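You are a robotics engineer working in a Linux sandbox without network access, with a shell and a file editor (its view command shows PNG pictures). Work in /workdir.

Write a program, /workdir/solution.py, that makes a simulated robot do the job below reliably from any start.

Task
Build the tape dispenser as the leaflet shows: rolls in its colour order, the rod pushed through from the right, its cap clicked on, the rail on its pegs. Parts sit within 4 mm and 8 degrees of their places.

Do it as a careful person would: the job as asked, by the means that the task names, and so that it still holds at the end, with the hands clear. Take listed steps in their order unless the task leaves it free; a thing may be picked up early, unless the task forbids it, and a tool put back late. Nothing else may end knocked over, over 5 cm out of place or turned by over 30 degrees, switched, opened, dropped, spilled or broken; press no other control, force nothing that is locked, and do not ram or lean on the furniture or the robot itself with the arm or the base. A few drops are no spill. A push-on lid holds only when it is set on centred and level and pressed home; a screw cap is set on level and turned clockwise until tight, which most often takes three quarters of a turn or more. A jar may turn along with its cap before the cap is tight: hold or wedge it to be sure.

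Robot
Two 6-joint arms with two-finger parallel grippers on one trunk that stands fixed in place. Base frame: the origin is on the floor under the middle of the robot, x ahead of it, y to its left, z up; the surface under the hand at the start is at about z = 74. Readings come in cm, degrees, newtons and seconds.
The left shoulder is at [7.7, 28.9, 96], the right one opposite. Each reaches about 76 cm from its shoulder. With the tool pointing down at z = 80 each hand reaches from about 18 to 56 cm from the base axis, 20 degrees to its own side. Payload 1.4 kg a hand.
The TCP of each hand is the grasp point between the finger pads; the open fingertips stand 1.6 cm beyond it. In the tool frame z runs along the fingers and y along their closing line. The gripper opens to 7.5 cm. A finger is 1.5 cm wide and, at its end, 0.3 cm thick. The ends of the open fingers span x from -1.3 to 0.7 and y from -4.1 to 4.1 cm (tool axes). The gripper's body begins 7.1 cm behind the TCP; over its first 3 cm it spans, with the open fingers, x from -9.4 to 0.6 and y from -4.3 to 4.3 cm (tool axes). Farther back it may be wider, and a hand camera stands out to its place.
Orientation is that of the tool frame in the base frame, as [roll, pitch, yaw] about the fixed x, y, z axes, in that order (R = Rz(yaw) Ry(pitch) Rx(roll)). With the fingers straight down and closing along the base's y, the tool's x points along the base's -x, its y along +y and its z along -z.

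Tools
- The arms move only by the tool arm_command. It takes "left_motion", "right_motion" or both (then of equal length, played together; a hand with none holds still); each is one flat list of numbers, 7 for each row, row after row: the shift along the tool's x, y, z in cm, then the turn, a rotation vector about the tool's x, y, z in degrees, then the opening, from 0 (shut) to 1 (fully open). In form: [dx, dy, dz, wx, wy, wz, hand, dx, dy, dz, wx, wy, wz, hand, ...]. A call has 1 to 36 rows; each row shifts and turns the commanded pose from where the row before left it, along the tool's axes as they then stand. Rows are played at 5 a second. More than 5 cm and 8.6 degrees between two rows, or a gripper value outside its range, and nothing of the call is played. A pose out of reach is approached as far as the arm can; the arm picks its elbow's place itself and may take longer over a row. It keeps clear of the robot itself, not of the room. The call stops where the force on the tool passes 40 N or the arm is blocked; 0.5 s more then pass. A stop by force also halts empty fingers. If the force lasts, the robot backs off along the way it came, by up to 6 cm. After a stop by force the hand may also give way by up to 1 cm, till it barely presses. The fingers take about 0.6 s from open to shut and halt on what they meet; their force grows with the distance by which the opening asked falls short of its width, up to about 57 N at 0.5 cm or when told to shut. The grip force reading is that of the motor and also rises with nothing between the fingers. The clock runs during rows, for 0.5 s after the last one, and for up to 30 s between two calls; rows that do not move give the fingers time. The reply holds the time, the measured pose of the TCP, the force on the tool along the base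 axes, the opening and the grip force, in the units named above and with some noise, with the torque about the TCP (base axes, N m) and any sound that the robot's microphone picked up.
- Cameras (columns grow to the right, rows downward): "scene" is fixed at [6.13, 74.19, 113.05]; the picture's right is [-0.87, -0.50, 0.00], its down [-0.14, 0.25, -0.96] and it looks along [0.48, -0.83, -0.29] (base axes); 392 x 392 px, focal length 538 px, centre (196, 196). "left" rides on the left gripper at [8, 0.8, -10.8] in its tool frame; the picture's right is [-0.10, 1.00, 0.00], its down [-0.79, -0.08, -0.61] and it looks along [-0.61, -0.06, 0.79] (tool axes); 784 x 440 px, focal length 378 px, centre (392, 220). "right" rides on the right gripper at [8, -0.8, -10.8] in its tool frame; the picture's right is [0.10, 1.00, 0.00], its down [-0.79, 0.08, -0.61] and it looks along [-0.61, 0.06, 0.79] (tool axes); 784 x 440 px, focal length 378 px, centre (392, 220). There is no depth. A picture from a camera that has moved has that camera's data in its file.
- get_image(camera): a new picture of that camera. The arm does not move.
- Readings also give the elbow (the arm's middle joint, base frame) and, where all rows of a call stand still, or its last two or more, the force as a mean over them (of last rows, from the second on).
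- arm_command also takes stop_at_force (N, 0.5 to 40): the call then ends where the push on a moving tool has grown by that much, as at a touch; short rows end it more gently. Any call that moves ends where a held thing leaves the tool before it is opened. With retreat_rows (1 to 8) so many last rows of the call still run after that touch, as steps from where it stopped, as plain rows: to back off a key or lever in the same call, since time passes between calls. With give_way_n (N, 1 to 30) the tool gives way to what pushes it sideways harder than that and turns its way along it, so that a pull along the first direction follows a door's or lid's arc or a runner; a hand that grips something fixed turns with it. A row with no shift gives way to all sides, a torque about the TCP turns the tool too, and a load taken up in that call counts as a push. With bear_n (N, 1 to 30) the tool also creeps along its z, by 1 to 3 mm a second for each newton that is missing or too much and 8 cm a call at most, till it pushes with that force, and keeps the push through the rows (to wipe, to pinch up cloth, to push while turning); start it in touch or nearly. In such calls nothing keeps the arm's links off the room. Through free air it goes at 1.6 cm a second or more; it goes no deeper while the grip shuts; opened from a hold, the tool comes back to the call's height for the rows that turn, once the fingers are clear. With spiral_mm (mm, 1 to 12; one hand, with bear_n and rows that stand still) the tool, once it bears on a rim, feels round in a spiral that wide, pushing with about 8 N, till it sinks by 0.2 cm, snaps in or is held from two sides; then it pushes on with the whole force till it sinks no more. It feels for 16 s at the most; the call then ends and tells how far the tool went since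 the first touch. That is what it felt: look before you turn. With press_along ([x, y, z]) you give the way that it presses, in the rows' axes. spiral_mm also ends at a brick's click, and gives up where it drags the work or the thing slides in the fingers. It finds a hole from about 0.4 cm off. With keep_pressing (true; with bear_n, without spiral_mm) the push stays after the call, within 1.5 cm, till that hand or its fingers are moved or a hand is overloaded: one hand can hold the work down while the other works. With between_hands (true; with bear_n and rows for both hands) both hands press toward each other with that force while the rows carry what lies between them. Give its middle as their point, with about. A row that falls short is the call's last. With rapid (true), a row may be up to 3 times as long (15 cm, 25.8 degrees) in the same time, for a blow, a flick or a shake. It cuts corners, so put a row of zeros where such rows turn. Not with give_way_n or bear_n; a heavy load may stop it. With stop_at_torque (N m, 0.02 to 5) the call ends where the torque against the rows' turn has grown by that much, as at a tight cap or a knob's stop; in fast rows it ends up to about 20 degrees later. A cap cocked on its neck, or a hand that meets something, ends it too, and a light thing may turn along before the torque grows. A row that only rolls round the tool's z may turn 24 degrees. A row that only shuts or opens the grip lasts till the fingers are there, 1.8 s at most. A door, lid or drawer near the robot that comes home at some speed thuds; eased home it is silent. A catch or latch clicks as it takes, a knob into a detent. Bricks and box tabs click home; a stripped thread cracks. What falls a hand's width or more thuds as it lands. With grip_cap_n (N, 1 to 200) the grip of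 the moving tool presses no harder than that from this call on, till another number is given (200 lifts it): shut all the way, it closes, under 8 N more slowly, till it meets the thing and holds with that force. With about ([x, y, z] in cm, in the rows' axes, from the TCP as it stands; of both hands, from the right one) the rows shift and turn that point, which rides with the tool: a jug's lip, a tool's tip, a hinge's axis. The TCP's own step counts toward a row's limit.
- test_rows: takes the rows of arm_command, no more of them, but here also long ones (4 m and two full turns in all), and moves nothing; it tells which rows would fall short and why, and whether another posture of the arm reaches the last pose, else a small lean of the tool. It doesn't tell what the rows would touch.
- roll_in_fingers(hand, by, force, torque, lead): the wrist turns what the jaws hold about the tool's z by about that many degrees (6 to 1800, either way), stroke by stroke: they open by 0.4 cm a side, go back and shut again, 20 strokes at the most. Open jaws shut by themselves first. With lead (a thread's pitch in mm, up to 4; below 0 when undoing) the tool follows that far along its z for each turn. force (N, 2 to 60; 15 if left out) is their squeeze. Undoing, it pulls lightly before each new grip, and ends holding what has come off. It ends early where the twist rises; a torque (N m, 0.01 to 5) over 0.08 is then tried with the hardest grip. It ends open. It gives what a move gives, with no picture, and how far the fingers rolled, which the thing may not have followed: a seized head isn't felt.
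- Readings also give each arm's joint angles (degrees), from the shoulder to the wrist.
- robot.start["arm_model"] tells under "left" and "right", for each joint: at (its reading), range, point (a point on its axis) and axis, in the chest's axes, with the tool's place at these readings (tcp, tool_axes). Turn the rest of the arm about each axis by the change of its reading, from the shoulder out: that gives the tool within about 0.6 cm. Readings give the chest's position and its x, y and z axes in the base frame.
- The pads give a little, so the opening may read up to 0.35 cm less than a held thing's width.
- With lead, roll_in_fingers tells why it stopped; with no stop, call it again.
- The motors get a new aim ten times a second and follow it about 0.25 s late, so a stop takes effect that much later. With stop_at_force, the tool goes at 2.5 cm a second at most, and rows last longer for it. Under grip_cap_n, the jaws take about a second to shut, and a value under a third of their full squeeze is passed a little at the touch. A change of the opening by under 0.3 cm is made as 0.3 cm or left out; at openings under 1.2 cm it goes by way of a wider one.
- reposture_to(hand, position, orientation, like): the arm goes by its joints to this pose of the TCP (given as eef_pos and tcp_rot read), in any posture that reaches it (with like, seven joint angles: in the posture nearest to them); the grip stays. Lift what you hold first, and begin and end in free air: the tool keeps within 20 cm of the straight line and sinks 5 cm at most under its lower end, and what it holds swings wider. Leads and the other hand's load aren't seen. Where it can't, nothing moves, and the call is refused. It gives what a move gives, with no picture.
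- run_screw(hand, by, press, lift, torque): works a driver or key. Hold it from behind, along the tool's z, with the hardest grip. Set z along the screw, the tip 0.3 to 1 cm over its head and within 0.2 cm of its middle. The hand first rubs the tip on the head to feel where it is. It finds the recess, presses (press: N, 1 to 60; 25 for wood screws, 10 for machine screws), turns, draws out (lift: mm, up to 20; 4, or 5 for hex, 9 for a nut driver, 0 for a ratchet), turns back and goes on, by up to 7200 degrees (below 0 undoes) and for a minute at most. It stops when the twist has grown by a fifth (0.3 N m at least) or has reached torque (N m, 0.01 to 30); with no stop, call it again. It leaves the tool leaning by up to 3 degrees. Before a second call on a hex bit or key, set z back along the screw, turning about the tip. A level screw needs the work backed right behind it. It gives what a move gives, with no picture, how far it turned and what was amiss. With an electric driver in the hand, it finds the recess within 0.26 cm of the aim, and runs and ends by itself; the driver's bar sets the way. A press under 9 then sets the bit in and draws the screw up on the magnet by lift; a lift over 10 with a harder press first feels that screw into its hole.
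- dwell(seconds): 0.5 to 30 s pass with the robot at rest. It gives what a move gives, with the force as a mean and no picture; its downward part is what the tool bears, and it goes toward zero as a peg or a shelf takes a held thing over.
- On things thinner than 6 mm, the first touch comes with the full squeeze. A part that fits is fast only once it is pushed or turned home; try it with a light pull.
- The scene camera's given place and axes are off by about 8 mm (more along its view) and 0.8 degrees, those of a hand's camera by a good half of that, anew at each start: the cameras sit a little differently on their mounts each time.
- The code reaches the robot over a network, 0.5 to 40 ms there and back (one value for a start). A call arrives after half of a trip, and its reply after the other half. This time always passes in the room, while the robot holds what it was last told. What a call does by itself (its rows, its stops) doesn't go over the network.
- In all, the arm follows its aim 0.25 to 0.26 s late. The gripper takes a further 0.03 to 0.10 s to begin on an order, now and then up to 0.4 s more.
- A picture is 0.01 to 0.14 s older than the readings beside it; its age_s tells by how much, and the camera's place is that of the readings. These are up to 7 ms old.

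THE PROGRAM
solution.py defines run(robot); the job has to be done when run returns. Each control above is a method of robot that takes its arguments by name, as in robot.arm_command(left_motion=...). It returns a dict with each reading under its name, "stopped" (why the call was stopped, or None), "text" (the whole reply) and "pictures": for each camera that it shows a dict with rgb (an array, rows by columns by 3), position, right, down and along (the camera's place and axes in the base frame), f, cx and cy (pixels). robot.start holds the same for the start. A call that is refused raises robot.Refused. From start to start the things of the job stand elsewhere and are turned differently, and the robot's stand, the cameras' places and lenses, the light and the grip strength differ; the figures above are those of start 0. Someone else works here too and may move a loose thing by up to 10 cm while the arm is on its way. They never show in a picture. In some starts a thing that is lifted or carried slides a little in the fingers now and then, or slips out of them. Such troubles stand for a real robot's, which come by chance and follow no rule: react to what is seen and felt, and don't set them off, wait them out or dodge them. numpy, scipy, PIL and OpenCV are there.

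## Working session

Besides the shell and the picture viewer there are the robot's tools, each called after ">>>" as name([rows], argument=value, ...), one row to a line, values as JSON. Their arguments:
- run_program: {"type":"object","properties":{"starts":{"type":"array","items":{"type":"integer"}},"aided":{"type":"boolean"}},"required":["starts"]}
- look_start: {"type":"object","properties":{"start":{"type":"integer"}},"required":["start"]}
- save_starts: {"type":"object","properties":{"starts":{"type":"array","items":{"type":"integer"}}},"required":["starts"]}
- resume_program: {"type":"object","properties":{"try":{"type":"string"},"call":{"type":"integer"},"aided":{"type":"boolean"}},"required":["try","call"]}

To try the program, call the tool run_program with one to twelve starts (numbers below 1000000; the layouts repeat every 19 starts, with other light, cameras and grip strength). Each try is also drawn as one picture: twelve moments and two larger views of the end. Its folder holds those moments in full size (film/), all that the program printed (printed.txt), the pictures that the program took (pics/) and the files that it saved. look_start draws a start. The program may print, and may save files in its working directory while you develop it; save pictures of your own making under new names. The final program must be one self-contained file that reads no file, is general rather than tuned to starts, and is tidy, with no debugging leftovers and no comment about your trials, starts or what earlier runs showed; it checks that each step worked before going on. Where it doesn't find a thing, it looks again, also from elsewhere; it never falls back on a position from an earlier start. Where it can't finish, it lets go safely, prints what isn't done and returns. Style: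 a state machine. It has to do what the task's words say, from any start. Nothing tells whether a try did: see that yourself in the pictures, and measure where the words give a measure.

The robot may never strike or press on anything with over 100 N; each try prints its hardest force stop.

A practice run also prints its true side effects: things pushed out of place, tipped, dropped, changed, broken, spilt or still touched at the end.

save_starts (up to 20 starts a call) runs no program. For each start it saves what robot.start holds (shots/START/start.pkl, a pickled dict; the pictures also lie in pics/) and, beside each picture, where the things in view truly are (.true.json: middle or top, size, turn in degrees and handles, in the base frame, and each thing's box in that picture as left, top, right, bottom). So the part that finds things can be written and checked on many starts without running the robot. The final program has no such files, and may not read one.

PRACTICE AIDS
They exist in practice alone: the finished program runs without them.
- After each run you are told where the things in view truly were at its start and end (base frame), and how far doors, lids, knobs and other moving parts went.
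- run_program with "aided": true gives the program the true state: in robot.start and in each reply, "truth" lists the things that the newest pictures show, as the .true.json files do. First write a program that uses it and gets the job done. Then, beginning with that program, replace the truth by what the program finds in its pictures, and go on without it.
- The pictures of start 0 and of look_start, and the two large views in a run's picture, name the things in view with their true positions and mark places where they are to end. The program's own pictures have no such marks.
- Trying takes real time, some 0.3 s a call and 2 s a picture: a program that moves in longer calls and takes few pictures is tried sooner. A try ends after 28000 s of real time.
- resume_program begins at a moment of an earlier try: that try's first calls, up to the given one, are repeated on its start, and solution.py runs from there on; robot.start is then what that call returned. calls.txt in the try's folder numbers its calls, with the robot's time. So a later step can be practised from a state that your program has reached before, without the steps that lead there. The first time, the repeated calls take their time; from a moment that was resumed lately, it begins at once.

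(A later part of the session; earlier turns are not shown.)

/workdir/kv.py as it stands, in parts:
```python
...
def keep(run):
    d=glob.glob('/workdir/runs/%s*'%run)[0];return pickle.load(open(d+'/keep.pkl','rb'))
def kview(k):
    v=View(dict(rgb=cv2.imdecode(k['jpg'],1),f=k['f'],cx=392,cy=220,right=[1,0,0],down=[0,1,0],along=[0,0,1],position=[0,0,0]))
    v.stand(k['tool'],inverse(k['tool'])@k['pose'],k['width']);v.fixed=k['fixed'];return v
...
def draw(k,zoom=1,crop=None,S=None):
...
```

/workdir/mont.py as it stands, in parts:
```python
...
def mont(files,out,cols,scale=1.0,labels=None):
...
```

```bash
cd /workdir && cat src/g_find.py src/i_hands.py
```

```text
# ---------------------------------------------------------------- finding things

CELL = 0.5


def occupancy(views, points, colour):
    """For each point: it has that colour in the pictures that see it, and none shows the mat behind it."""
    total, count, empty = np.zeros((3, len(points)), np.float32)
    for view in views:
        uv = view.project(points)
        seen = sample(view.clear(), uv) * ((points - view.pose[:3, 3]) @ view.pose[:3, 2] > 3)
        total += seen * sample(view.map(colour), uv)
        empty = np.maximum(empty, seen * sample(view.map("mat"), uv))
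        count += seen
    return total / np.maximum(count, 1) * (1 - empty)


def template(shape, rest):
    """Weighted probes (point, colour, weight) inside and round a shape that lies in a resting pose."""
    probes = []
    for solid, colour in zip(shape.solids, shape.colours):
        points = apply(rest, solid.points)
        low, high = points.min(0), points.max(0)
        xs, ys, zs = (np.linspace(a, b, 2 * int(np.clip((b - a) / 0.7, 1, max(2, min((b - a) / 1.5, 7)))) + 1)[1::2] for a, b in zip(low, high))
        inside = box(xs, ys, zs)
        inside[:, :2] += (inside[:, :2] - (low + high)[:2] / 2) * 0.1
        zs = zs[len(zs) // 2:]
        around = np.vstack([box((low[0] - 1, high[0] + 1), ys, zs), box(xs, (low[1] - 1, high[1] + 1), zs)])
        probes += [(p, colour, 1 / len(inside)) for p in inside] + [(p, colour, -0.8 / len(around)) for p in around]
    return probes


def candidates(views, shape, rest, yaws, count, taken):
    """The likeliest poses of a shape that rests somewhere on the board, best first."""
    xs, ys = (np.arange(-half + CELL, half, CELL) for half in BOARD)
    plane, layers, pad = box(xs, ys, (0,)), {}, 30
    probes = template(shape, rest)
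    for point, colour, _ in probes:
        key = colour, round(point[2] / CELL)
        if key not in layers:
            layers[key] = np.pad(occupancy(views, plane + key[1] * CELL * Z, colour).reshape(len(xs), len(ys)), pad)
    scores = np.zeros((len(yaws), len(xs), len(ys)), np.float32)
    for score, yaw in zip(scores, yaws):
        cells = np.rint(apply(spin(Z, yaw), [p for p, _, _ in probes]) / CELL).astype(int)
        for (i, j, k), (_, colour, weight) in zip(cells + [pad, pad, 0], probes):
            score += weight / len(shape.colours) * layers[colour, k][i:i + len(xs), j:j + len(ys)]
    best, found = scores.max(0), []
    for solid, pose in taken:
        corners = (apply(pose, solid.points)[:, 1::-1] - (ys[0], xs[0])) / CELL
        cv2.fillConvexPoly(best, cv2.convexHull(np.rint(corners).astype(np.int32)), 0)
    while len(found) < count and best.max() > 0.15:
        i, j = np.unravel_index(best.argmax(), best.shape)
        found.append(flat(xs[i], ys[j], yaws[scores[:, i, j].argmax()]) @ rest)
        best[max(i - 3, 0):i + 4, max(j - 3, 0):j + 4] = 0
    return found


def leaflet_orders(view):
    """The colour orders, left to right, of the rows of five rolls that the leaflet shows in a picture."""
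    u, v = np.meshgrid(np.arange(view.size[0]), np.arange(view.size[1]))
    ground = view.onto(np.c_[u.ravel(), v.ravel()], 0).reshape(*u.shape, 3)
    paper = cv2.blur(view.map("white"), (61, 61)) > 0.25
    region = (ground[..., 0] > BOARD[0] + 3) & paper & (view.clear() > 0)
    patches = []
    for colour in ROLL_COLOURS:
        mask = cv2.morphologyEx(((view.map(colour) > 0.5) & region).astype(np.uint8), cv2.MORPH_CLOSE, square(3))
        _, _, stats, centres = cv2.connectedComponentsWithStats(cv2.morphologyEx(mask, cv2.MORPH_OPEN, square(3)))
        patches.append([centres[i + 1] for i in np.argsort(-stats[1:, 4])[:5] if stats[i + 1, 4] > 25])
    orders = []
    for row in map(np.array, itertools.product(*patches)):
        if np.ptp(row, axis=0).max() < 160:
            rays = view.rays(row) @ view.pose[:3, :3].T
            order = np.argsort(-np.arctan2(rays[:, 1], rays[:, 0]))
            steps = np.diff(row[order], axis=0)
            if np.linalg.norm(steps - steps.mean(0), axis=1).max() < 0.4 * np.linalg.norm(steps.mean(0)):
                orders.append(tuple(ROLL_COLOURS[i] for i in order))
    return orders


# ---------------------------------------------------------------- handling parts

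Grasp = collections.namedtuple("Grasp", "cost arm tool width opening")


def pinch(point, bite, yaw, pitch, roll=0.0):
    """The tool's pose with the middle of its pads, so far behind the fingertips, at a point."""
    return shift(*point) @ spin(Y, -roll) @ tool_axes(yaw, pitch) @ shift(0.48 * bite, 0, bite - 1.6)


class Hands(Scene):
    """Taking, carrying and setting down."""

    def effort(self, grasp, pose):
        q = grasp.arm.joints(pose @ grasp.tool)
        high = grasp.arm.joints(shift(z=4) @ pose @ grasp.tool)
        return np.inf if q is None or high is None else grasp.arm.strain(q) + grasp.arm.strain(high)

    def fits_round(self, grasp, pose):
        """Whether the open hand has room round a part that lies at this pose."""
        q = grasp.arm.joints(pose @ grasp.tool)
        return self.room(grasp.arm, q, grasp.opening, alone=True, enough=0.5) > 0.08

    def choose(self, part, grasps, goals):
        """The easiest grasp that serves where the part lies and at all the goals."""
        later = [grasp.cost + sum(self.effort(grasp, goal) for goal in goals) for grasp in grasps]
        options = [(cost + self.effort(grasp, part.pose @ twin), grasp, part.pose @ twin)
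                   for cost, grasp in zip(later, grasps) if cost < np.inf for twin in part.twins]
        for cost, grasp, pose in sorted(options, key=lambda option: option[0]):
            if cost < np.inf and self.fits_round(grasp, pose):
                part.pose = pose
                note("chose", part.name, grasp.arm.hand, cost, grasp.cost)  #dev
                return grasp
        raise Trouble("no hand can take the %s as it lies" % part.name)

    def relocate(self, part, views):
        """Corrects the pose of a part that is about where it was thought to be."""
        fit = self.fit(part, part.pose, part.spread, views)
        note("relocate", part.name, difference(part.pose, fit.pose) * [1, 1, 1, 57, 57, 57], fit.support, fit.count)  #dev
        if fit.support < 0.5:
            raise Trouble("the %s is not where it was" % part.name)
        if part is self.base:
            self.set_base(fit.pose)
        part.pose = fit.pose

    def track_base(self, views):
        """Follows the base and the lean of its dividers, as far as these pictures show them."""
        fits = [self.fit(self.base, self.base.pose, (0.15, 0.15, 0, 0, 0, 0.7), views)]
        if fits[0].support < 0.75:
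            fits = [max(fits[0], self.fit(self.base, self.base.pose, self.base.spread, views), key=lambda fit: fit.support)]
        note("track", difference(self.base.pose, fits[0].pose)[[0, 1, 5]] * [1, 1, 57], fits[0].support, fits[0].count)  #dev
        if fits[0].count > 25 and fits[0].support > 0.6:
            self.set_base(fits[0].pose)
        for part in self.dividers:
            if part.seat is not None:
                fits.append(self.fit(part, self.base.pose @ part.place, LEAN, views, HINGE))
                if fits[-1].count > 25 and fits[-1].support > 0.6:
                    part.pose, part.seat = fits[-1].pose, inverse(self.base.pose) @ fits[-1].pose
        LOG[-1] += " " + " ".join("%.1f/%.2f" % (np.degrees(rotvec(f.pose[:3, :3])[0]), f.support) for f in fits[1:])  #dev
        if sum(fit.count * (fit.support - 0.5) for fit in fits) < 0:
            raise Trouble("the base is not where it was")

    def take(self, part, grasp, force, lift):
        arm = grasp.arm
        self.park(self.other(arm))
        rise = shift(z=highest(part.shape.at(part.pose)) + 1.5 - lowest(finger_solids(part.pose @ grasp.tool, 0)))
        for _ in range(3):
            self.travel(arm, arm.joints(rise @ part.pose @ grasp.tool), grasp.opening)
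            self.relocate(part, [self.look(arm)])
            if apart(arm.pose, rise @ part.pose @ grasp.tool)[0] < 2:
                break
        tool = part.pose @ grasp.tool
        arm.arrive(rise @ tool)
        arm.line(tool, free=False)
        note("line", difference(tool, arm.pose) * [1, 1, 1, 57, 57, 57])  #dev
        miss = difference(tool, arm.pose)
        note("at grasp", miss * [1, 1, 1, 57, 57, 57])  #dev
        if np.linalg.norm(miss[:3]) > 0.5:
            arm.line(rise @ tool)
            raise Trouble("the fingers did not get round the %s" % part.name)
        arm.grip(0, force)
        arm.load, arm.hold, arm.grasp = part, inverse(grasp.tool), grasp
        note("gripped", arm.width, arm.squeeze, difference(tool, arm.pose) * [1, 1, 1, 57, 57, 57])  #dev
        self.check_grip(arm)
        arm.lag.doubt(0.5)
        arm.reach(shift(z=lift) @ tool, 0.5)
        note("lifted", arm.width, difference(shift(z=lift) @ tool, arm.pose) * [1, 1, 1, 57, 57, 57], arm.reply[arm.hand + "_wrist_force"])  #dev
        self.check_grip(arm)

    def check_grip(self, arm):
        arm.load.pose = arm.pose @ arm.hold
        if not -0.55 < arm.width - arm.grasp.width < 0.35:
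            raise Trouble("the %s is not in the fingers" % arm.load.name)

    def let_go(self, arm, rise):
        """Opens the fingers a little and draws the hand up."""
        arm.load.pose = arm.pose @ arm.hold
        arm.play([arm.q + arm.lag.at(0)])
        arm.grip(arm.grasp.opening)
        arm.lag.doubt(0.5)
        arm.load = None
        arm.line(shift(z=rise) @ arm.pose)

    def sight_load(self, arm, views):
        """Corrects how the load sits in the fingers."""
        axes = arm.hold[:3, :3].T ** 2
        spread = np.r_[axes @ (0.35, 0.12, 0.35), axes @ (2, 5, 2)]
        fit = self.fit(arm.load, arm.pose @ arm.hold, spread, views, inverse(arm.hold)[:3, 3])
        note("hold", difference(arm.pose @ arm.hold, fit.pose) * [1, 1, 1, 57, 57, 57], fit.support, fit.count, fit.error)  #dev
        if fit.support < 0.5:
            raise Trouble("the %s does not show in the fingers" % arm.load.name)
        arm.hold, arm.load.pose = inverse(arm.pose) @ fit.pose, fit.pose

    def poise(self, arm, seat, points, tolerance, way=-1.5 * Z, watcher=None):
        """Brings the load by eye to a pose on the base, until these points of it are right across the way in."""
        def miss():
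            return np.abs((apply(inverse(self.base.pose @ seat) @ arm.pose @ arm.hold, points) - points) / tolerance).max()

        for attempt in range(6):
            self.check_grip(arm)
            views = [self.look(arm)] + ([self.look(watcher)] if watcher else [])
            self.sight_load(arm, views)
            self.track_base(views)
            note("poise", (apply(inverse(self.base.pose @ seat) @ arm.pose @ arm.hold, points) - points).ravel())  #dev
            if attempt and miss() < 1 + 0.15 * attempt:
                return
            for _ in range(4):
                arm.arrive(self.base.pose @ seat @ inverse(arm.hold), way)
                note("  trim", miss(), 0)  #dev
                if miss() < 0.9:
                    break
        raise Trouble("the %s cannot be held steady over its place" % arm.load.name)

    def guide(self, arm, seats, speed):
        """Leads the load through poses on the base."""
        poses = [arm.pose] + [self.base.pose @ seat @ inverse(arm.hold) for seat in seats]
        stopped = arm.follow(arm.through(poses[:1] + [T for a, b in zip(poses, poses[1:]) for T in between(a, b, speed)]), free=False)
        miss = difference(self.base.pose @ seats[-1], arm.pose @ arm.hold)
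        note("guided", miss * [1, 1, 1, 57, 57, 57], stopped)  #dev
        return miss[:3]

    def check_seat(self, part, seat, views, spread, pivot=(0, 0, 0)):
        """Looks whether a part sits in its place on the base, and books it as built in."""
        self.track_base(views)
        fit = self.fit(part, self.base.pose @ seat, spread, views, pivot)
        far, angle = apart(self.base.pose @ seat, fit.pose)
        note("seated", part.name, difference(self.base.pose @ seat, fit.pose) * [1, 1, 1, 57, 57, 57], fit.support, fit.count)  #dev
        if fit.support < 0.5 or far > 0.45 or angle > 8:
            part.seat = None
            raise Trouble("the %s does not sit in its place" % part.name)
        part.pose, part.seat, part.place = fit.pose, inverse(self.base.pose) @ fit.pose, seat

    def carriage(self, part, grasp, goal):
        """The lowest clear way of a part to a goal on the mat, as a list of its poses."""
        arm, way = grasp.arm, goal[:3, 3] - part.pose[:3, 3]
        short = wrap(yaw_of(goal @ inverse(part.pose)))
        for height, angle in itertools.product((2.2, 3.2, 4.8, 6.4, 9.2), (short, short - np.copysign(360, short))):
            steps = np.r_[0, eased(int(max(np.linalg.norm(way) / 1.2, abs(angle) / 4)) + 3)]
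            poses = [nudge(part.pose, np.r_[s * way + height * Z, np.radians(s * angle) * Z]) for s in steps]
            path = [arm.joints(pose @ grasp.tool) for pose in poses]
            if all(q is not None for q in path) and np.abs(np.diff(path, axis=0)).max() < 15 and all(
                    self.room(arm, q, grasp.width, (part, inverse(grasp.tool)), True, 1.4) > 1.3 for q in path[::2]):
                return poses
        return None

    def free_spots(self, part, xs, ys, yaws, gap):
        rest = part.rests[0][0]
        poses = [self.spot(x, y, yaw) @ rest for x, y, yaw in itertools.product(xs, ys, yaws)]
        others = self.bodies([part]) + [(LEAFLET, np.eye(4))]
        return [pose for pose in poses if (np.abs(apply(pose, part.shape.points)[:, :2]) < BOARD + 0.5).all()
                and clearance(part.shape.at(pose)[:1], others, gap) >= gap]

    def convey(self, part, grasps, goals, force):
        """Carries a part to the cheapest (cost, pose) goal, or to a stop from where another grasp gets there."""
        def efforts(pose):
            return np.array([grasp.cost / 2 + self.effort(grasp, pose) for grasp in grasps])

        def stops():
            onward = np.min([cost for cost, _ in ends], axis=0)
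            for pose in self.free_spots(part, range(28, 46, 3), range(-10, 20, 4), range(0, 360, 30), 1.2):
                there = efforts(pose)
                yield there + (there + onward).min() + 0.03 * apart(pose, goals[0][1])[0], pose

        here, ends = efforts(part.pose), [(cost + efforts(pose), pose) for cost, pose in goals]
        for targets in (ends, stops()):
            options = [(cost, grasp, pose) for costs, pose in targets for cost, grasp in zip(here + costs, grasps) if cost < np.inf]
            for cost, grasp, goal in sorted(options, key=lambda option: option[0])[:25]:
                poses = self.fits_round(grasp, part.pose) and self.carriage(part, grasp, goal)
                if poses:
                    note("convey", part.name, grasp.arm.hand, cost, grasp.cost, grasp.width, goal[:3, 3], yaw_of(goal), poses[0][2, 3])  #dev
                    return self.carry(part, grasp, poses, goal, force)
        raise Trouble("there is no way to carry the %s" % part.name)

    def carry(self, part, grasp, poses, goal, force):
        arm, unloaded = grasp.arm, grasp.arm.lag.at(0)
        self.take(part, grasp, force, poses[0][2, 3] - part.pose[2, 3])
        arm.follow(arm.through([pose @ grasp.tool for pose in poses]))
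        self.check_grip(arm)
        arm.reach(poses[-1] @ grasp.tool, 0.4)
        arm.line(goal @ grasp.tool, free=False)
        arm.lag.bias = unloaded
        note("down", difference(goal @ grasp.tool, arm.pose) * [1, 1, 1, 57, 57, 57])  #dev
        self.let_go(arm, 4)
        part.pose = goal
        self.relocate(part, [self.look(arm)])
```

```bash
cd /workdir && cat src/j_job.py xdev.py build.py kv.py lg.sh fake.py dbg.py; ls runs
```

```text
# ---------------------------------------------------------------- the job

class Job(Hands):
    """One method for each state."""

    def __init__(self, robot):
        super().__init__(robot)
        self.start, self.order, self.based = robot.start, None, False

    def get_bearings(self):
        """Ties both hand cameras to the board."""
        for arm in self.arms:
            arm.find_mount(View(self.start["pictures"][arm.hand]))
        self.lookouts = []
        for arm in self.arms:
            for x, y, yaw, pitch in ((26, 26, 0, -5), (27, 34, 0, -5), (27, 18, 10, 0), (32, 38, 0, 0), (30, 42, -20, 0)):
                pose = shift(x, y * arm.side, 99) @ tool_axes(yaw * arm.side, pitch)
                arm.swing(arm.kin.inverse(pose), opening=0 if arm.mount is not None else OPEN)
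                view = self.look(arm)
                if view.fixed:
                    self.lookouts.append(view)
                    break
            else:
                raise Trouble("the %s camera does not find the board" % arm.hand)
        return "survey"

    def survey(self):
        views, self.lookouts = self.lookouts, []
        for arm in self.arms:
            self.park(arm)
        for arm in self.arms:
            for x, y, yaw, pitch in ((26, 26, 0, -5), (32, 42, -90, -5), (33, 18, -90, 0), (25, 8, -15, 0))[bool(self.order is None):]:
                pose = shift(self.spot(x, 0)[0, 3], y * arm.side, 20) @ tool_axes(yaw * arm.side, pitch)
                self.travel(arm, self.nearest(arm, pose), 0)
                views.append(self.look(arm))
            self.park(arm)
        views = [view for view in views if view.fixed]
        for part in self.parts:
            if part.pose is not None and part.seat is None:
                try:
                    self.relocate(part, views)
                except Trouble:
                    part.pose = None
        self.search(views)
        for part in self.parts:
            if part.pose is None:
                raise Trouble("the %s is not to be seen" % part.name)
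            if part.rack and self.order is None:
                x, y, z = part.rack
                self.racks.append((Solid(box((-x, x), (-y, y), (0, z))), flat(*part.pose[:2, 3], yaw_of(part.pose))))
        readings = collections.Counter(order for view in views for order in leaflet_orders(view))
        note(readings)  #dev
        self.order = self.order or readings.most_common(1)[0][0]

    def site_cost(self, pose):
        """How ill a place suits the work on the base."""
        x, y, _ = apply(inverse(self.left.cal.robot), pose[:3, 3])
        block = BASE.at(pose)[:1]
        room = clearance(block, self.bodies([self.base, self.rail]), 2.5)
        blocked = clearance(block, RAIL.at(self.rail.pose)) < 2.5
        return ((x - 32) / 4) ** 2 + ((y - 1) / 3) ** 2 + (yaw_of(pose) / 4) ** 2 + (2.5 - room) ** 3 + 1.5 * blocked

    def place_base(self):
        """Brings the base square before the robot with its pegs in front; tells whether it is there."""
        sites = [self.spot(x, y) for x in range(28, 40) for y in range(-4, 8)]
        costs = [self.site_cost(site) for site in sites]
        site = sites[np.argmin(costs)]
        good = self.site_cost(self.base.pose) < min(costs) + 1.2
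        block = BASE.at(self.base.pose if good else site)[:1]
        note("site", site[:3, 3], min(costs), self.site_cost(self.base.pose))  #dev
        if clearance(block, RAIL.at(self.rail.pose)) < (1.8 if good else 2.5):
            spots = self.free_spots(self.rail, range(22, 46, 2), range(-30, 40, 4), (0, 180), 3.5)
            goals = [(0.03 * sum(apart(pose, self.rail.pose) * np.array([1, 0.1])) + 0.1 * max(pose[0, 3] - site[0, 3], 0), pose)
                     for pose in spots if clearance(block, RAIL.at(pose), 4) >= 3.5]
            self.convey(self.rail, self.rail_grasps(), sorted(goals, key=lambda goal: goal[0])[:30], 30)
        elif not good:
            self.convey(self.base, self.base_grasps(), [(0, site)], 200)
        else:
            self.based = True

    def base_grasps(self):
        across = [Grasp(abs(y) / 3 + pitch / 60, arm, pinch((AXIS_X, y, DECK + 0.45), 0, yaw, pitch), 4.94, 6.6)
                  for arm in self.arms for y in CRADLES[1:4] for yaw in (90, -90) for pitch in (0, 20, 35)]
        along = [Grasp(1.5 + pitch / 60, arm, pinch((-0.4, 0, DECK + 0.45), 0, yaw, pitch), 2.5, 3.0)
                 for arm in self.arms for yaw in (0, 180) for pitch in (0, 20, 35)]
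        return across + along

    def rail_grasps(self):
        return [Grasp(abs(pitch - 10) / 60, arm, pinch((0, 0, 0.0), 0, yaw, pitch), 1.4, 3.2)
                for arm in self.arms for yaw in (90, -90) for pitch in (-10, 10, 30)]

    def set_divider(self):
        slot = min(y for y in SLOTS if not any(d.seat is not None and abs(d.seat[1, 3] - y) < 1 for d in self.dividers))
        part = min((d for d in self.dividers if d.seat is None), key=lambda d: d.pose[1, 3])
        seat = shift(AXIS_X, slot, AXIS_Z)
        over = shift(z=3.1) @ seat
        grasps = [Grasp(abs(pitch - 20) / 30, self.left, pinch((0, 0, 0.5), 0, -90, pitch), 5.6, 7.0) for pitch in (5, 20)]
        grasp = self.choose(part, grasps, [self.base.pose @ seat])
        arm = grasp.arm
        self.take(part, grasp, 30, 2.5)
        self.travel(arm, arm.joints(self.base.pose @ shift(z=0.5) @ over @ grasp.tool))
        self.poise(arm, over, box((-2.8, 2.8), (0,), (-3.7, 0)), (0.1, 0.08, 0.3))
        self.guide(arm, [shift(z=-0.15) @ seat], 2.5)
        self.let_go(arm, 5)
        self.check_seat(part, seat, [self.look(arm)], LEAN, HINGE)

    def set_roll(self):
        part, y = next((roll, y) for colour, y in zip(self.order[::-1], CRADLES[::-1]) for roll in self.rolls
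                       if roll.name.startswith(colour) and roll.seat is None)

        def cornered(aside, height, tilt):
            return shift(AXIS_X, y + aside, TOP + height) @ spin(X, tilt) @ shift(0, 1.25, 2.2)

        over, low = cornered(-0.45, 0.7, 20), cornered(-1.25, -3.3, 0)
        grasps = [Grasp(abs(pitch - 8) / 30, self.right, pinch((0, 0, 1.35), 0, 0, pitch), 2.5, 4.2) for pitch in (-5, 8, 20, 35)]
        grasp = self.choose(part, grasps, [self.base.pose @ over, self.base.pose @ low])
        arm = grasp.arm
        self.take(part, grasp, 15, 2.5)
        self.travel(arm, arm.joints(self.base.pose @ shift(z=0.7) @ over @ grasp.tool))
        for push in (2.1, 2.4, 2.7):
            self.poise(arm, over, np.array([(0, -1.25, -2.2)]), (0.25, 0.15, 0.25))
            if self.guide(arm, [cornered(-0.45, -0.55, 20), cornered(0.2 - push, -0.55, 20), cornered(-push, -0.55, 0),
                                cornered(-push, -1.3, 0)], 2.5)[2] < 0.6 and self.guide(arm, [cornered(-1.25, -2, 0), low], 2.5)[2] < 0.6:
                break
            arm.line(shift(z=TOP + 3.5 - (arm.pose @ arm.hold)[2, 3]) @ arm.pose)
        else:
            raise Trouble("the %s does not go between its dividers" % part.name)
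        self.let_go(arm, 3)
        self.check_seat(part, shift(AXIS_X, y, ROLL_Z), [self.look(arm)], (0.2, 0.25, 0.3, 2, 0, 2))

    def thread_rod(self):
        part, seat = self.rod, shift(AXIS_X, -0.1, AXIS_Z)
        before = shift(y=-20.6) @ seat
        grasps = [Grasp(abs(pitch - 20) / 20, self.right, pinch((0, -9.9, -0.5), 0, 90, pitch), 2.4, 4.2) for pitch in (0, 10, 20)]
        grasp = self.choose(part, grasps, [self.base.pose @ before, self.base.pose @ seat])
        arm = grasp.arm
        self.take(part, grasp, 200, 3)
        self.travel(arm, arm.joints(self.base.pose @ shift(0, -1, 0.5) @ before @ grasp.tool))
        self.travel(self.left, self.nearest(self.left, self.base.pose @ shift(-5, -3, 12) @ tool_axes(-45, 10)), OPEN)
        self.poise(arm, before, np.array([(0, 10.7, 0), (0, -9.7, 0)]), np.array([(0.12, 0.4, 0.12), (0.3, 0.4, 0.3)]), 1.5 * Y, self.left)
        self.park(self.left)
        for y in SLOTS[::-1]:
            self.guide(arm, [shift(y=min(y + 1.5 - 10.6, -1.8)) @ seat], 3)
            view = self.look(arm, free=False)
            self.track_base([view])
        self.let_go(arm, 5)
        self.look(arm)
        part.seat = inverse(self.base.pose) @ part.pose

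    def next_state(self):
        if not self.based:
            return "place_base"
        for state, parts in (("set_divider", self.dividers), ("set_roll", self.rolls), ("thread_rod", [self.rod])):
            if any(part.seat is None for part in parts):
                return state
        return None

    def run(self, state="get_bearings"):
        while state:
            checkpoint(self, state)  #dev
            try:
                state = getattr(self, state)() or self.next_state()
            except Trouble as trouble:
                note("TROUBLE", trouble)  #dev
                print(state, trouble)
                return
import pickle,traceback,glob,copy
class Proxy:
    def __init__(s,robot): s.r=robot;s.n=0;s.start=robot.start;s.Refused=robot.Refused;s.time=robot.start['time']
    def __getattr__(s,k):
        f=getattr(s.r,k)
        def g(**kw):
            s.n+=1;out=f(**kw);s.time=out.get('time',s.time);return out
        return g
CK=[]
def checkpoint(J,state):
    P=J.left.robot
    arms=[dict(cal={k:getattr(a.cal,k) for k in('value','cov','anchor','rest')},lag=dict(a.lag.__dict__),f={k:getattr(a,k) for k in('q','slack','mount','aim','opening','hold','width')},load=a.load and J.parts.index(a.load),grasp=a.grasp and a.grasp._replace(arm=None)._asdict()) for a in J.arms]
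    job={k:v for k,v in J.__dict__.items() if isinstance(v,(int,float,bool,str,tuple,type(None),collections.Counter)) and k!='arms'}
    CK.append(copy.deepcopy(dict(n=P.n,time=P.time,state=state,arms=arms,job=job,parts=[(p.pose,p.spread,p.seat,p.place) for p in J.parts],racks=[(s.points,T) for s,T in J.racks],start={k:v for k,v in J.start.items() if k not in('pictures','truth')})))
    note('==',state,'call',P.n,'t',P.time)
def restore(P):
    now=P.start
    import base64
    c=pickle.loads(base64.b64decode(CKPT))
    assert abs(c['time']-now['time'])<3,(c['time'],now['time'])
    P.start=c['start'];P.n=c['n'];J=Job(P);J.__dict__.update(c['job']);J.lookouts=[]
    for a,d in zip(J.arms,c['arms']):
        a.cal.__dict__.update(d['cal']);a.lag.__dict__.update(d['lag']);a.__dict__.update(d['f']);a.read(now)
        a.load=None if d['load'] is None else J.parts[d['load']];a.grasp=d['grasp'] and Grasp(**d['grasp'])._replace(arm=a)
    for p,d in zip(J.parts,c['parts']): p.pose,p.spread,p.seat,p.place=(*d,None)[:4]
    for p in J.dividers:
        if p.seat is not None: p.place=shift(AXIS_X,SLOTS[np.abs(SLOTS-p.seat[1,3]).argmin()],AXIS_Z)
    J.racks=[(Solid(p),T) for p,T in c['racks']]
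    return J,c['state']
def run(robot):
    P=Proxy(robot)
    try:
        J,state=restore(P) if robot.start['time']>0.5 else (Job(P),'get_bearings')
        if 'experiment' in globals(): experiment(J,state)
        else: J.run(J.next_state() if state=='end' else state)
        checkpoint(J,'end')
    except Exception: print(traceback.format_exc()[-500:])
    open('log.txt','w').write('\n'.join(LOG))
    for n,o in(('keep',KEEP),('trace',TRACE),('ck',CK)): pickle.dump(o,open(n+'.pkl','wb'))
"""build.py [extra.py ...] [RUN:CALL]   development build;   build.py final   the tidy one"""
import glob,sys,pickle,base64,re
parts=sorted(glob.glob('/workdir/src/[a-y]_*.py'))
def source(): return ''.join(open(p).read() for p in parts)
if __name__=='__main__':
    s=source()
    open('/workdir/core.py','w').write(s)
    if 'final' in sys.argv:
        s=''.join(l for l in s.splitlines(True) if not l.rstrip().endswith('#dev'))
        open('/workdir/solution.py','w').write(re.sub(r'\n{4,}','\n\n\n',s).rstrip()+'\n');sys.exit()
    extra=''.join('\n\n'+open(f).read() for f in sys.argv[1:] if f.endswith('.py'))
    for a in sys.argv[1:]:
        if ':' in a:
            run,n=a.split(':');C=pickle.load(open(glob.glob('/workdir/runs/%s*'%run)[0]+'/ck.pkl','rb'))
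            c=[c for c in C if c['n']==int(n)][-1];print(c['state'],c['time'])
            extra+='\nCKPT=%r\n'%base64.b64encode(pickle.dumps(c))
    open('/workdir/solution.py','w').write(s.rstrip()+'\n'+extra)
from dbg import *
import sys,glob
class R: start=pickle.load(open('/workdir/shots/0/start.pkl','rb'))
def keep(run):
    d=glob.glob('/workdir/runs/%s*'%run)[0];return pickle.load(open(d+'/keep.pkl','rb'))
def kview(k):
    v=View(dict(rgb=cv2.imdecode(k['jpg'],1),f=k['f'],cx=392,cy=220,right=[1,0,0],down=[0,1,0],along=[0,0,1],position=[0,0,0]))
    v.stand(k['tool'],inverse(k['tool'])@k['pose'],k['width']);v.fixed=k['fixed'];return v
def scene(k):
    S=Scene(R)
    for p,T in zip(S.parts,k['parts']): p.pose=T
    return S
def draw(k,zoom=1,crop=None,S=None):
    v=kview(k);S=S or scene(k)
    im=cv2.resize(v.raw.astype(np.uint8),None,fx=zoom,fy=zoom,interpolation=cv2.INTER_CUBIC)
    for p in S.parts:
        if p.pose is None: continue
        pts,n,o=p.shape.edges(v,p.pose,S.bodies([p]))
        for q in v.project(apply(p.pose,pts))[::2 if zoom<2 else 1]: cv2.circle(im,(int(round((q[0]*zoom-.5)*16)),int(round((q[1]*zoom-.5)*16))),12,(0,255,0),-1,cv2.LINE_AA,4)
    if crop: im=im[int(crop[1]*zoom):int(crop[3]*zoom),int(crop[0]*zoom):int(crop[2]*zoom)]
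    return Image.fromarray(im)
if __name__=='__main__':
    K=keep(sys.argv[1]);raw='raw' in sys.argv;idx=[int(a) for a in sys.argv[4:] if a!='raw']
    mont([Image.fromarray(kview(K[i]).raw.astype(np.uint8)) if raw else draw(K[i]) for i in idx],'/workdir/v/a.png',int(sys.argv[2]),float(sys.argv[3]),idx)
#!/bin/bash
# compact log: trims joined on one line
grep -v '^found' /workdir/runs/$1*/log.txt | awk '/^  trim/{printf "t(%s,%s) ",$2,$3;next}{print}' | sed 's/  */ /g;s/\[ /[/g;s/0\.\([0-9]\)/.\1/g' | cut -c1-${2:-210}
from dbg import *
import glob,core
core.checkpoint=lambda *a:None
def truth(start):
    T={}
    for f in glob.glob('/workdir/shots/%d/pics/*.true.json'%start):
        for t in json.load(open(f))['things']: T[t['name'],tuple(t['centre'])]=t
    return list(T.values())
def fake(start,built=True):
    class R: pass
    R.start=pickle.load(open('/workdir/shots/%d/start.pkl'%start,'rb'))
    J=Job(R);T=truth(start);get=lambda n:[t for t in T if t['name']==n]
    b=get('blue project board')[0];B=flat(*b['centre'][:2],b['yaw']+90,74.8)
    for a in J.arms: a.cal.value[:18]=0;a.cal.value[18:22]=[*B[:3,3],b['yaw']+90];a.width=0;a.q=a.joints(J.parked(a))
    P=lambda t,z,yaw=None:flat(*apply(inverse(B),t['centre'])[:2],0 if yaw is None else yaw-b['yaw'],z)
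    t=get('dispenser base')[0];J.base.pose=P(t,0,t['yaw'])
    for i,p in enumerate(J.dividers): p.pose=flat(8,18.5+4*i,0,3.7)
    for i,p in enumerate(J.rolls): p.pose=flat(-5.55,-16-5.6*i,0,2.4)
    J.rod.pose=flat(12.4,-26.7,0,1.4);J.cap.pose=flat(-5,22.5,0,1.4)
    t=get('front rail');J.rail.pose=P(t[0],1.3,t[0]['yaw']) if t else flat(-10,0,0,1.3)
    for p in J.parts:
        p.spread=p.rests[0][2]
        if p.rack: x,y,z=p.rack;J.racks.append((Solid(box((-x,x),(-y,y),(0,z))),flat(*p.pose[:2,3],0)))
    J.order=ROLL_COLOURS
    if built:
        sites=[J.spot(x,y) for x in range(28,40) for y in range(-4,8)]
        for p,y in zip(J.dividers,SLOTS): p.seat=shift(AXIS_X,y,AXIS_Z)
        for p,y in zip(J.rolls,CRADLES): p.seat=shift(AXIS_X,y,5.0)
        J.set_base(min(sites,key=J.site_cost));J.based=True
    return J
from core import *
from PIL import Image
from mont import mont
import pickle,json
np.set_printoptions(precision=2,suppress=True,linewidth=200)
def rpy(a): return (spin(Z,a[2])@spin(Y,a[1])@spin(X,a[0]))[:3,:3]
def overlay(view,items,zoom=2,crop=None,others=(),pad=25):
    im=cv2.resize(view.raw.astype(np.uint8),None,fx=zoom,fy=zoom,interpolation=cv2.INTER_CUBIC)
    allp=[]
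    for shape,pose in items:
        p,n,o=shape.edges(view,pose,others)
        if not len(p): continue
        uv=view.project(apply(pose,p));allp.append(uv)
        off,sc=edge_candidates(view,shape.colours,uv,n,o,4)
        val=(sc*np.exp(-.5*(off/1.2)**2)).max(1)
        for q,w in zip(uv,val):
            cv2.circle(im,(int(round((q[0]*zoom-.5)*16)),int(round((q[1]*zoom-.5)*16))),20,(0,255,0) if w>0.2 else (255,0,255),-1,cv2.LINE_AA,4)
    if crop is True and allp:
        a=np.vstack(allp);lo=np.maximum(a.min(0)-pad,0);hi=a.max(0)+pad;crop=(*lo,*hi)
    if crop is not None and crop is not True:
        x0,y0,x1,y1=[int(c*zoom) for c in crop];im=im[y0:y1,x0:x1]
    return Image.fromarray(im)
def finger_shape(width,outer,inner,tip):
    b=[]
    for s in (1,-1):
        o=np.array(outer)*[1,s,1]+[0,s*width/2,0];i=np.array(inner)*[1,s,1]+[0,s*width/2,0];t=np.array(tip)*[1,s,1]+[0,s*width/2,0]
        b+= [(o[::-s],X),(i[::s],-s*Y),(t[::s],X)]
    return Shape('dark',[box((0,.1),(0,.1),(-30,-29))],borders=b,spacing=0.15)
010_start7
011_start0
011_start11
011_start5
011_start8
012_start0
012_start17
012_start2
012_start8
013_start8
014_start8
015_start11
016_start11
017_start11
018_start11
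019_start11
020_start11
021_start11
022_start11
023_start11
```

```bash
cd /workdir && ./lg.sh 023 | tail -50; python3 kv.py 023 2 1.0 4 5 6 13 14 15
```

```text
poise [-.24 .14 .51]
t(.91,0) t(1.11,0) t(.33,0) look 2 right True [.07 -.07 -.02] 476.80
hold [-.01 .06 -.2 -.12 .01 -.04] .98 65 [.05 .03 .05 .63 0. 1.02]
track [0. 0. 0.] .00 0 -.0/.99 5.1/1.00 2.7/.76 .4/.99 5.6/.99 5.5/.96
poise [.04 -.05 -.1 ]
guided [.13 .13 .17 .48 -.16 .08] None
guided [-.07 .08 .15 .29 -.1 -.06] None
look 3 right True [-.05 -.03 -.06] 485.70
track [-0. -.04 -.22] .78 23 .4/1.00 2.7/.70 2.8/.77 1.5/.48 5.8/.88 5.6/.85
seated pink roll [-.1 .11 .07 .18 -0. .38] 1.00 56
== thread_rod call 245 t 485.70
chose rod right .02 .00
look 4 right True [.06 .02 .15] 493.30
relocate rod [.07 -.11 .37 1.32 .01 -.25] .72 240
line [.09 -.09 .02 -.25 .13 -.01]
at grasp [.09 -.09 .02 -.25 .13 -.01]
gripped 2.24 5.50 [.06 -.11 -.03 .04 .14 -.08]
lifted 2.24 [.07 -.06 -.46 .05 .34 -.12] [-.4, .1, -3.2]
look 5 right True [-.05 -.02 -.02] 503.90
look 6 left True [.02 .04 -.15] 509.70
hold [-.15 .23 -.25 -.73 .01 .81] .60 280 [.02 .08 .06 .28 0. .14]
track [.11 -.12 .1 ] .94 107 -.5/.98 1.9/.93 2.5/.90 4.9/.70 5.1/.91 5.1/.97
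poise [-.48 -.68 .04 -.35 -.68 .34]
t(.78,0) look 7 right True [-0. .04 .03] 512.40
look 8 left True [.02 .01 -.14] 509.70
hold [.13 0. -.15 -.88 -0. -.6 ] .57 287 [.02 .08 .06 .27 0. .14]
track [-.02 -.02 .1 ] 1.00 108 -.6/1.00 4.8/.97 2.2/.91 4.9/.65 5.0/.85 5.0/.91
poise [.32 -.23 -.23 .09 -.22 .09]
t(1.13,0) t(.94,0) t(1.39,0) t(1.30,0) look 9 right True [-.01 -.08 .03] 522.20
look 10 left True [.03 -.07 -.12] 509.70
hold [-.13 .02 .15 .94 .01 .61] .53 283 [.02 .08 .06 .28 0. .14]
track [-.03 .02 .16] .98 106 -.4/.96 5.0/.95 2.4/.89 5.0/.67 5.1/.89 5.2/.97
poise [-.36 -.05 .35 -.13 -.04 .01]
t(1.78,0) t(.40,0) look 11 right True [-.01 .01 .03] 527.20
look 12 left True [.03 -.1 -.11] 509.70
hold [.14 -.01 -.17 -1.04 -.01 -.76] .60 283 [.02 .08 .06 .27 0. .14]
track [.03 -0. -.06] 1.00 106 -.5/.96 4.9/.94 2.4/.88 5.0/.69 5.1/.84 5.2/.96
poise [.24 .02 -.37 .01 .02 .05]
t(.79,0) look 13 right True [-.01 -.08 .01] 53.20
look 14 left True [.03 -.12 -.1 ] 509.70
hold [.03 -.02 -.03 -.28 -0. -.11] .58 285 [.02 .08 .06 .28 0. .14]
track [.01 -.01 -.06] 1.00 106 -.5/1.00 3.2/.88 2.5/.89 5.0/.70 5.0/.89 5.2/.96
poise [.22 -.01 -.03 .15 -.01 .06]
t(.93,0) t(.53,0) look 15 right True [-.02 -.03 .02] 535.20
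look 16 left True [.02 -.14 -.1 ] 509.70
hold [-.16 .01 .2 1.23 .01 .83] .56 290 [.02 .08 .06 .28 0. .15]
track [-0. 0. .03] .98 104 -.5/.93 3.3/.87 2.4/.88 4.9/.70 5.1/.82 5.1/.98
poise [-.33 .08 .47 .03 .08 .07]
t(.49,0) TROUBLE the rod cannot be held steady over its place
== end call 276 t 538.00
```

View /workdir/v/a.png

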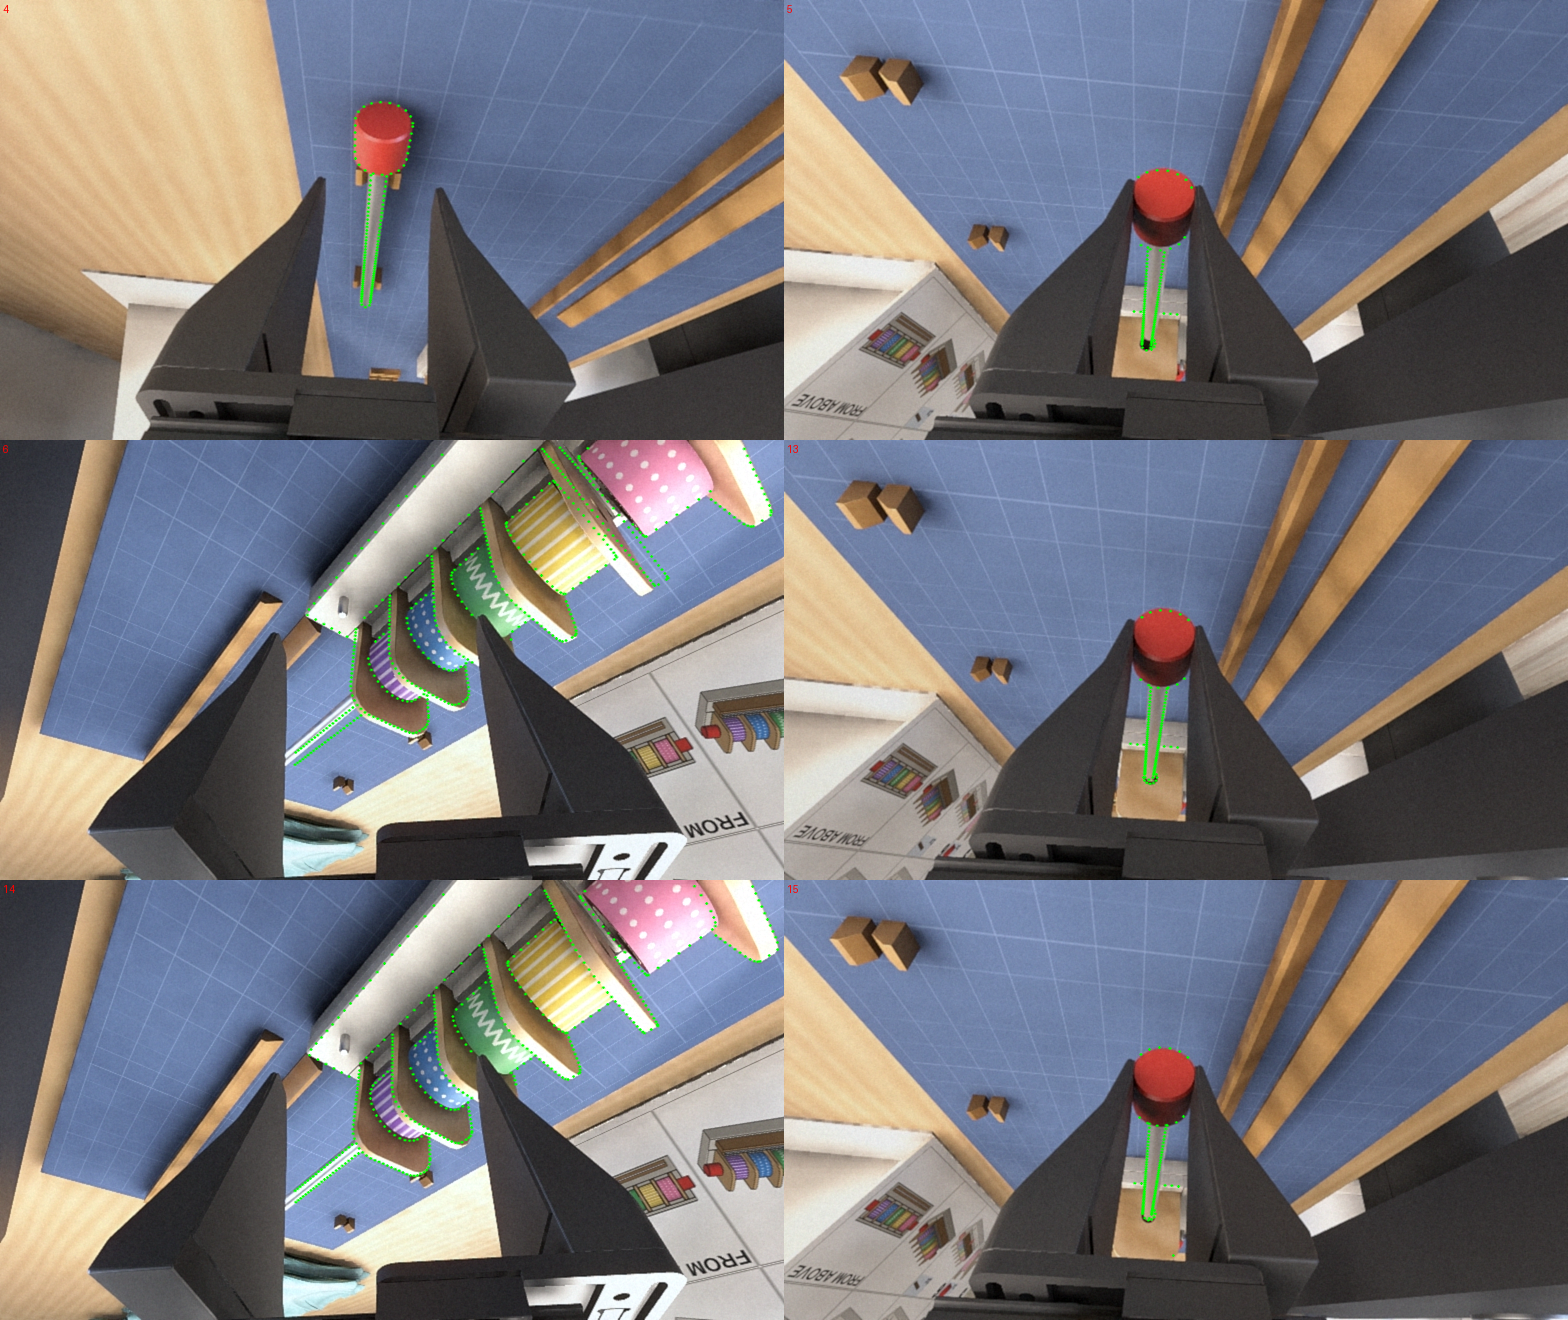

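```bash
cd /workdir && cat > t33.py <<'E'
from kv import *
K=keep('023')
def crop(i,c,z,raw):
    if raw:
        im=cv2.resize(kview(K[i]).raw.astype(np.uint8),None,fx=z,fy=z,interpolation=cv2.INTER_CUBIC)
        return Image.fromarray(im[c[1]*z:c[3]*z,c[0]*z:c[2]*z])
    return draw(K[i],z,c)
ims=[]
for raw in (1,0):
    ims+=[crop(4,(330,160,430,320),4,raw),crop(5,(320,220,420,380),4,raw),crop(13,(320,220,420,380),4,raw),crop(14,(275,210,375,370),4,raw)]
mont(ims,'v/a.png',4,1.0)
E
python3 t33.py; cat mont.py
```

```text
import sys
from PIL import Image, ImageDraw
def mont(files,out,cols,scale=1.0,labels=None):
    ims=[Image.open(f).convert('RGB') if isinstance(f,str) else f for f in files]
    ims=[i.resize((int(i.width*scale),int(i.height*scale)),Image.LANCZOS) for i in ims]
    w=max(i.width for i in ims);h=max(i.height for i in ims)
    rows=(len(ims)+cols-1)//cols
    M=Image.new('RGB',(w*cols,h*rows))
    for k,i in enumerate(ims):
        M.paste(i,((k%cols)*w,(k//cols)*h))
        if labels: ImageDraw.Draw(M).text(((k%cols)*w+3,(k//cols)*h+3),str(labels[k]),fill=(255,0,0))
    M.save(out)
if __name__=='__main__':
    fs=sys.argv[4:]
    mont(fs,sys.argv[1],int(sys.argv[2]),float(sys.argv[3]),[f.split('/')[-1] for f in fs])
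```

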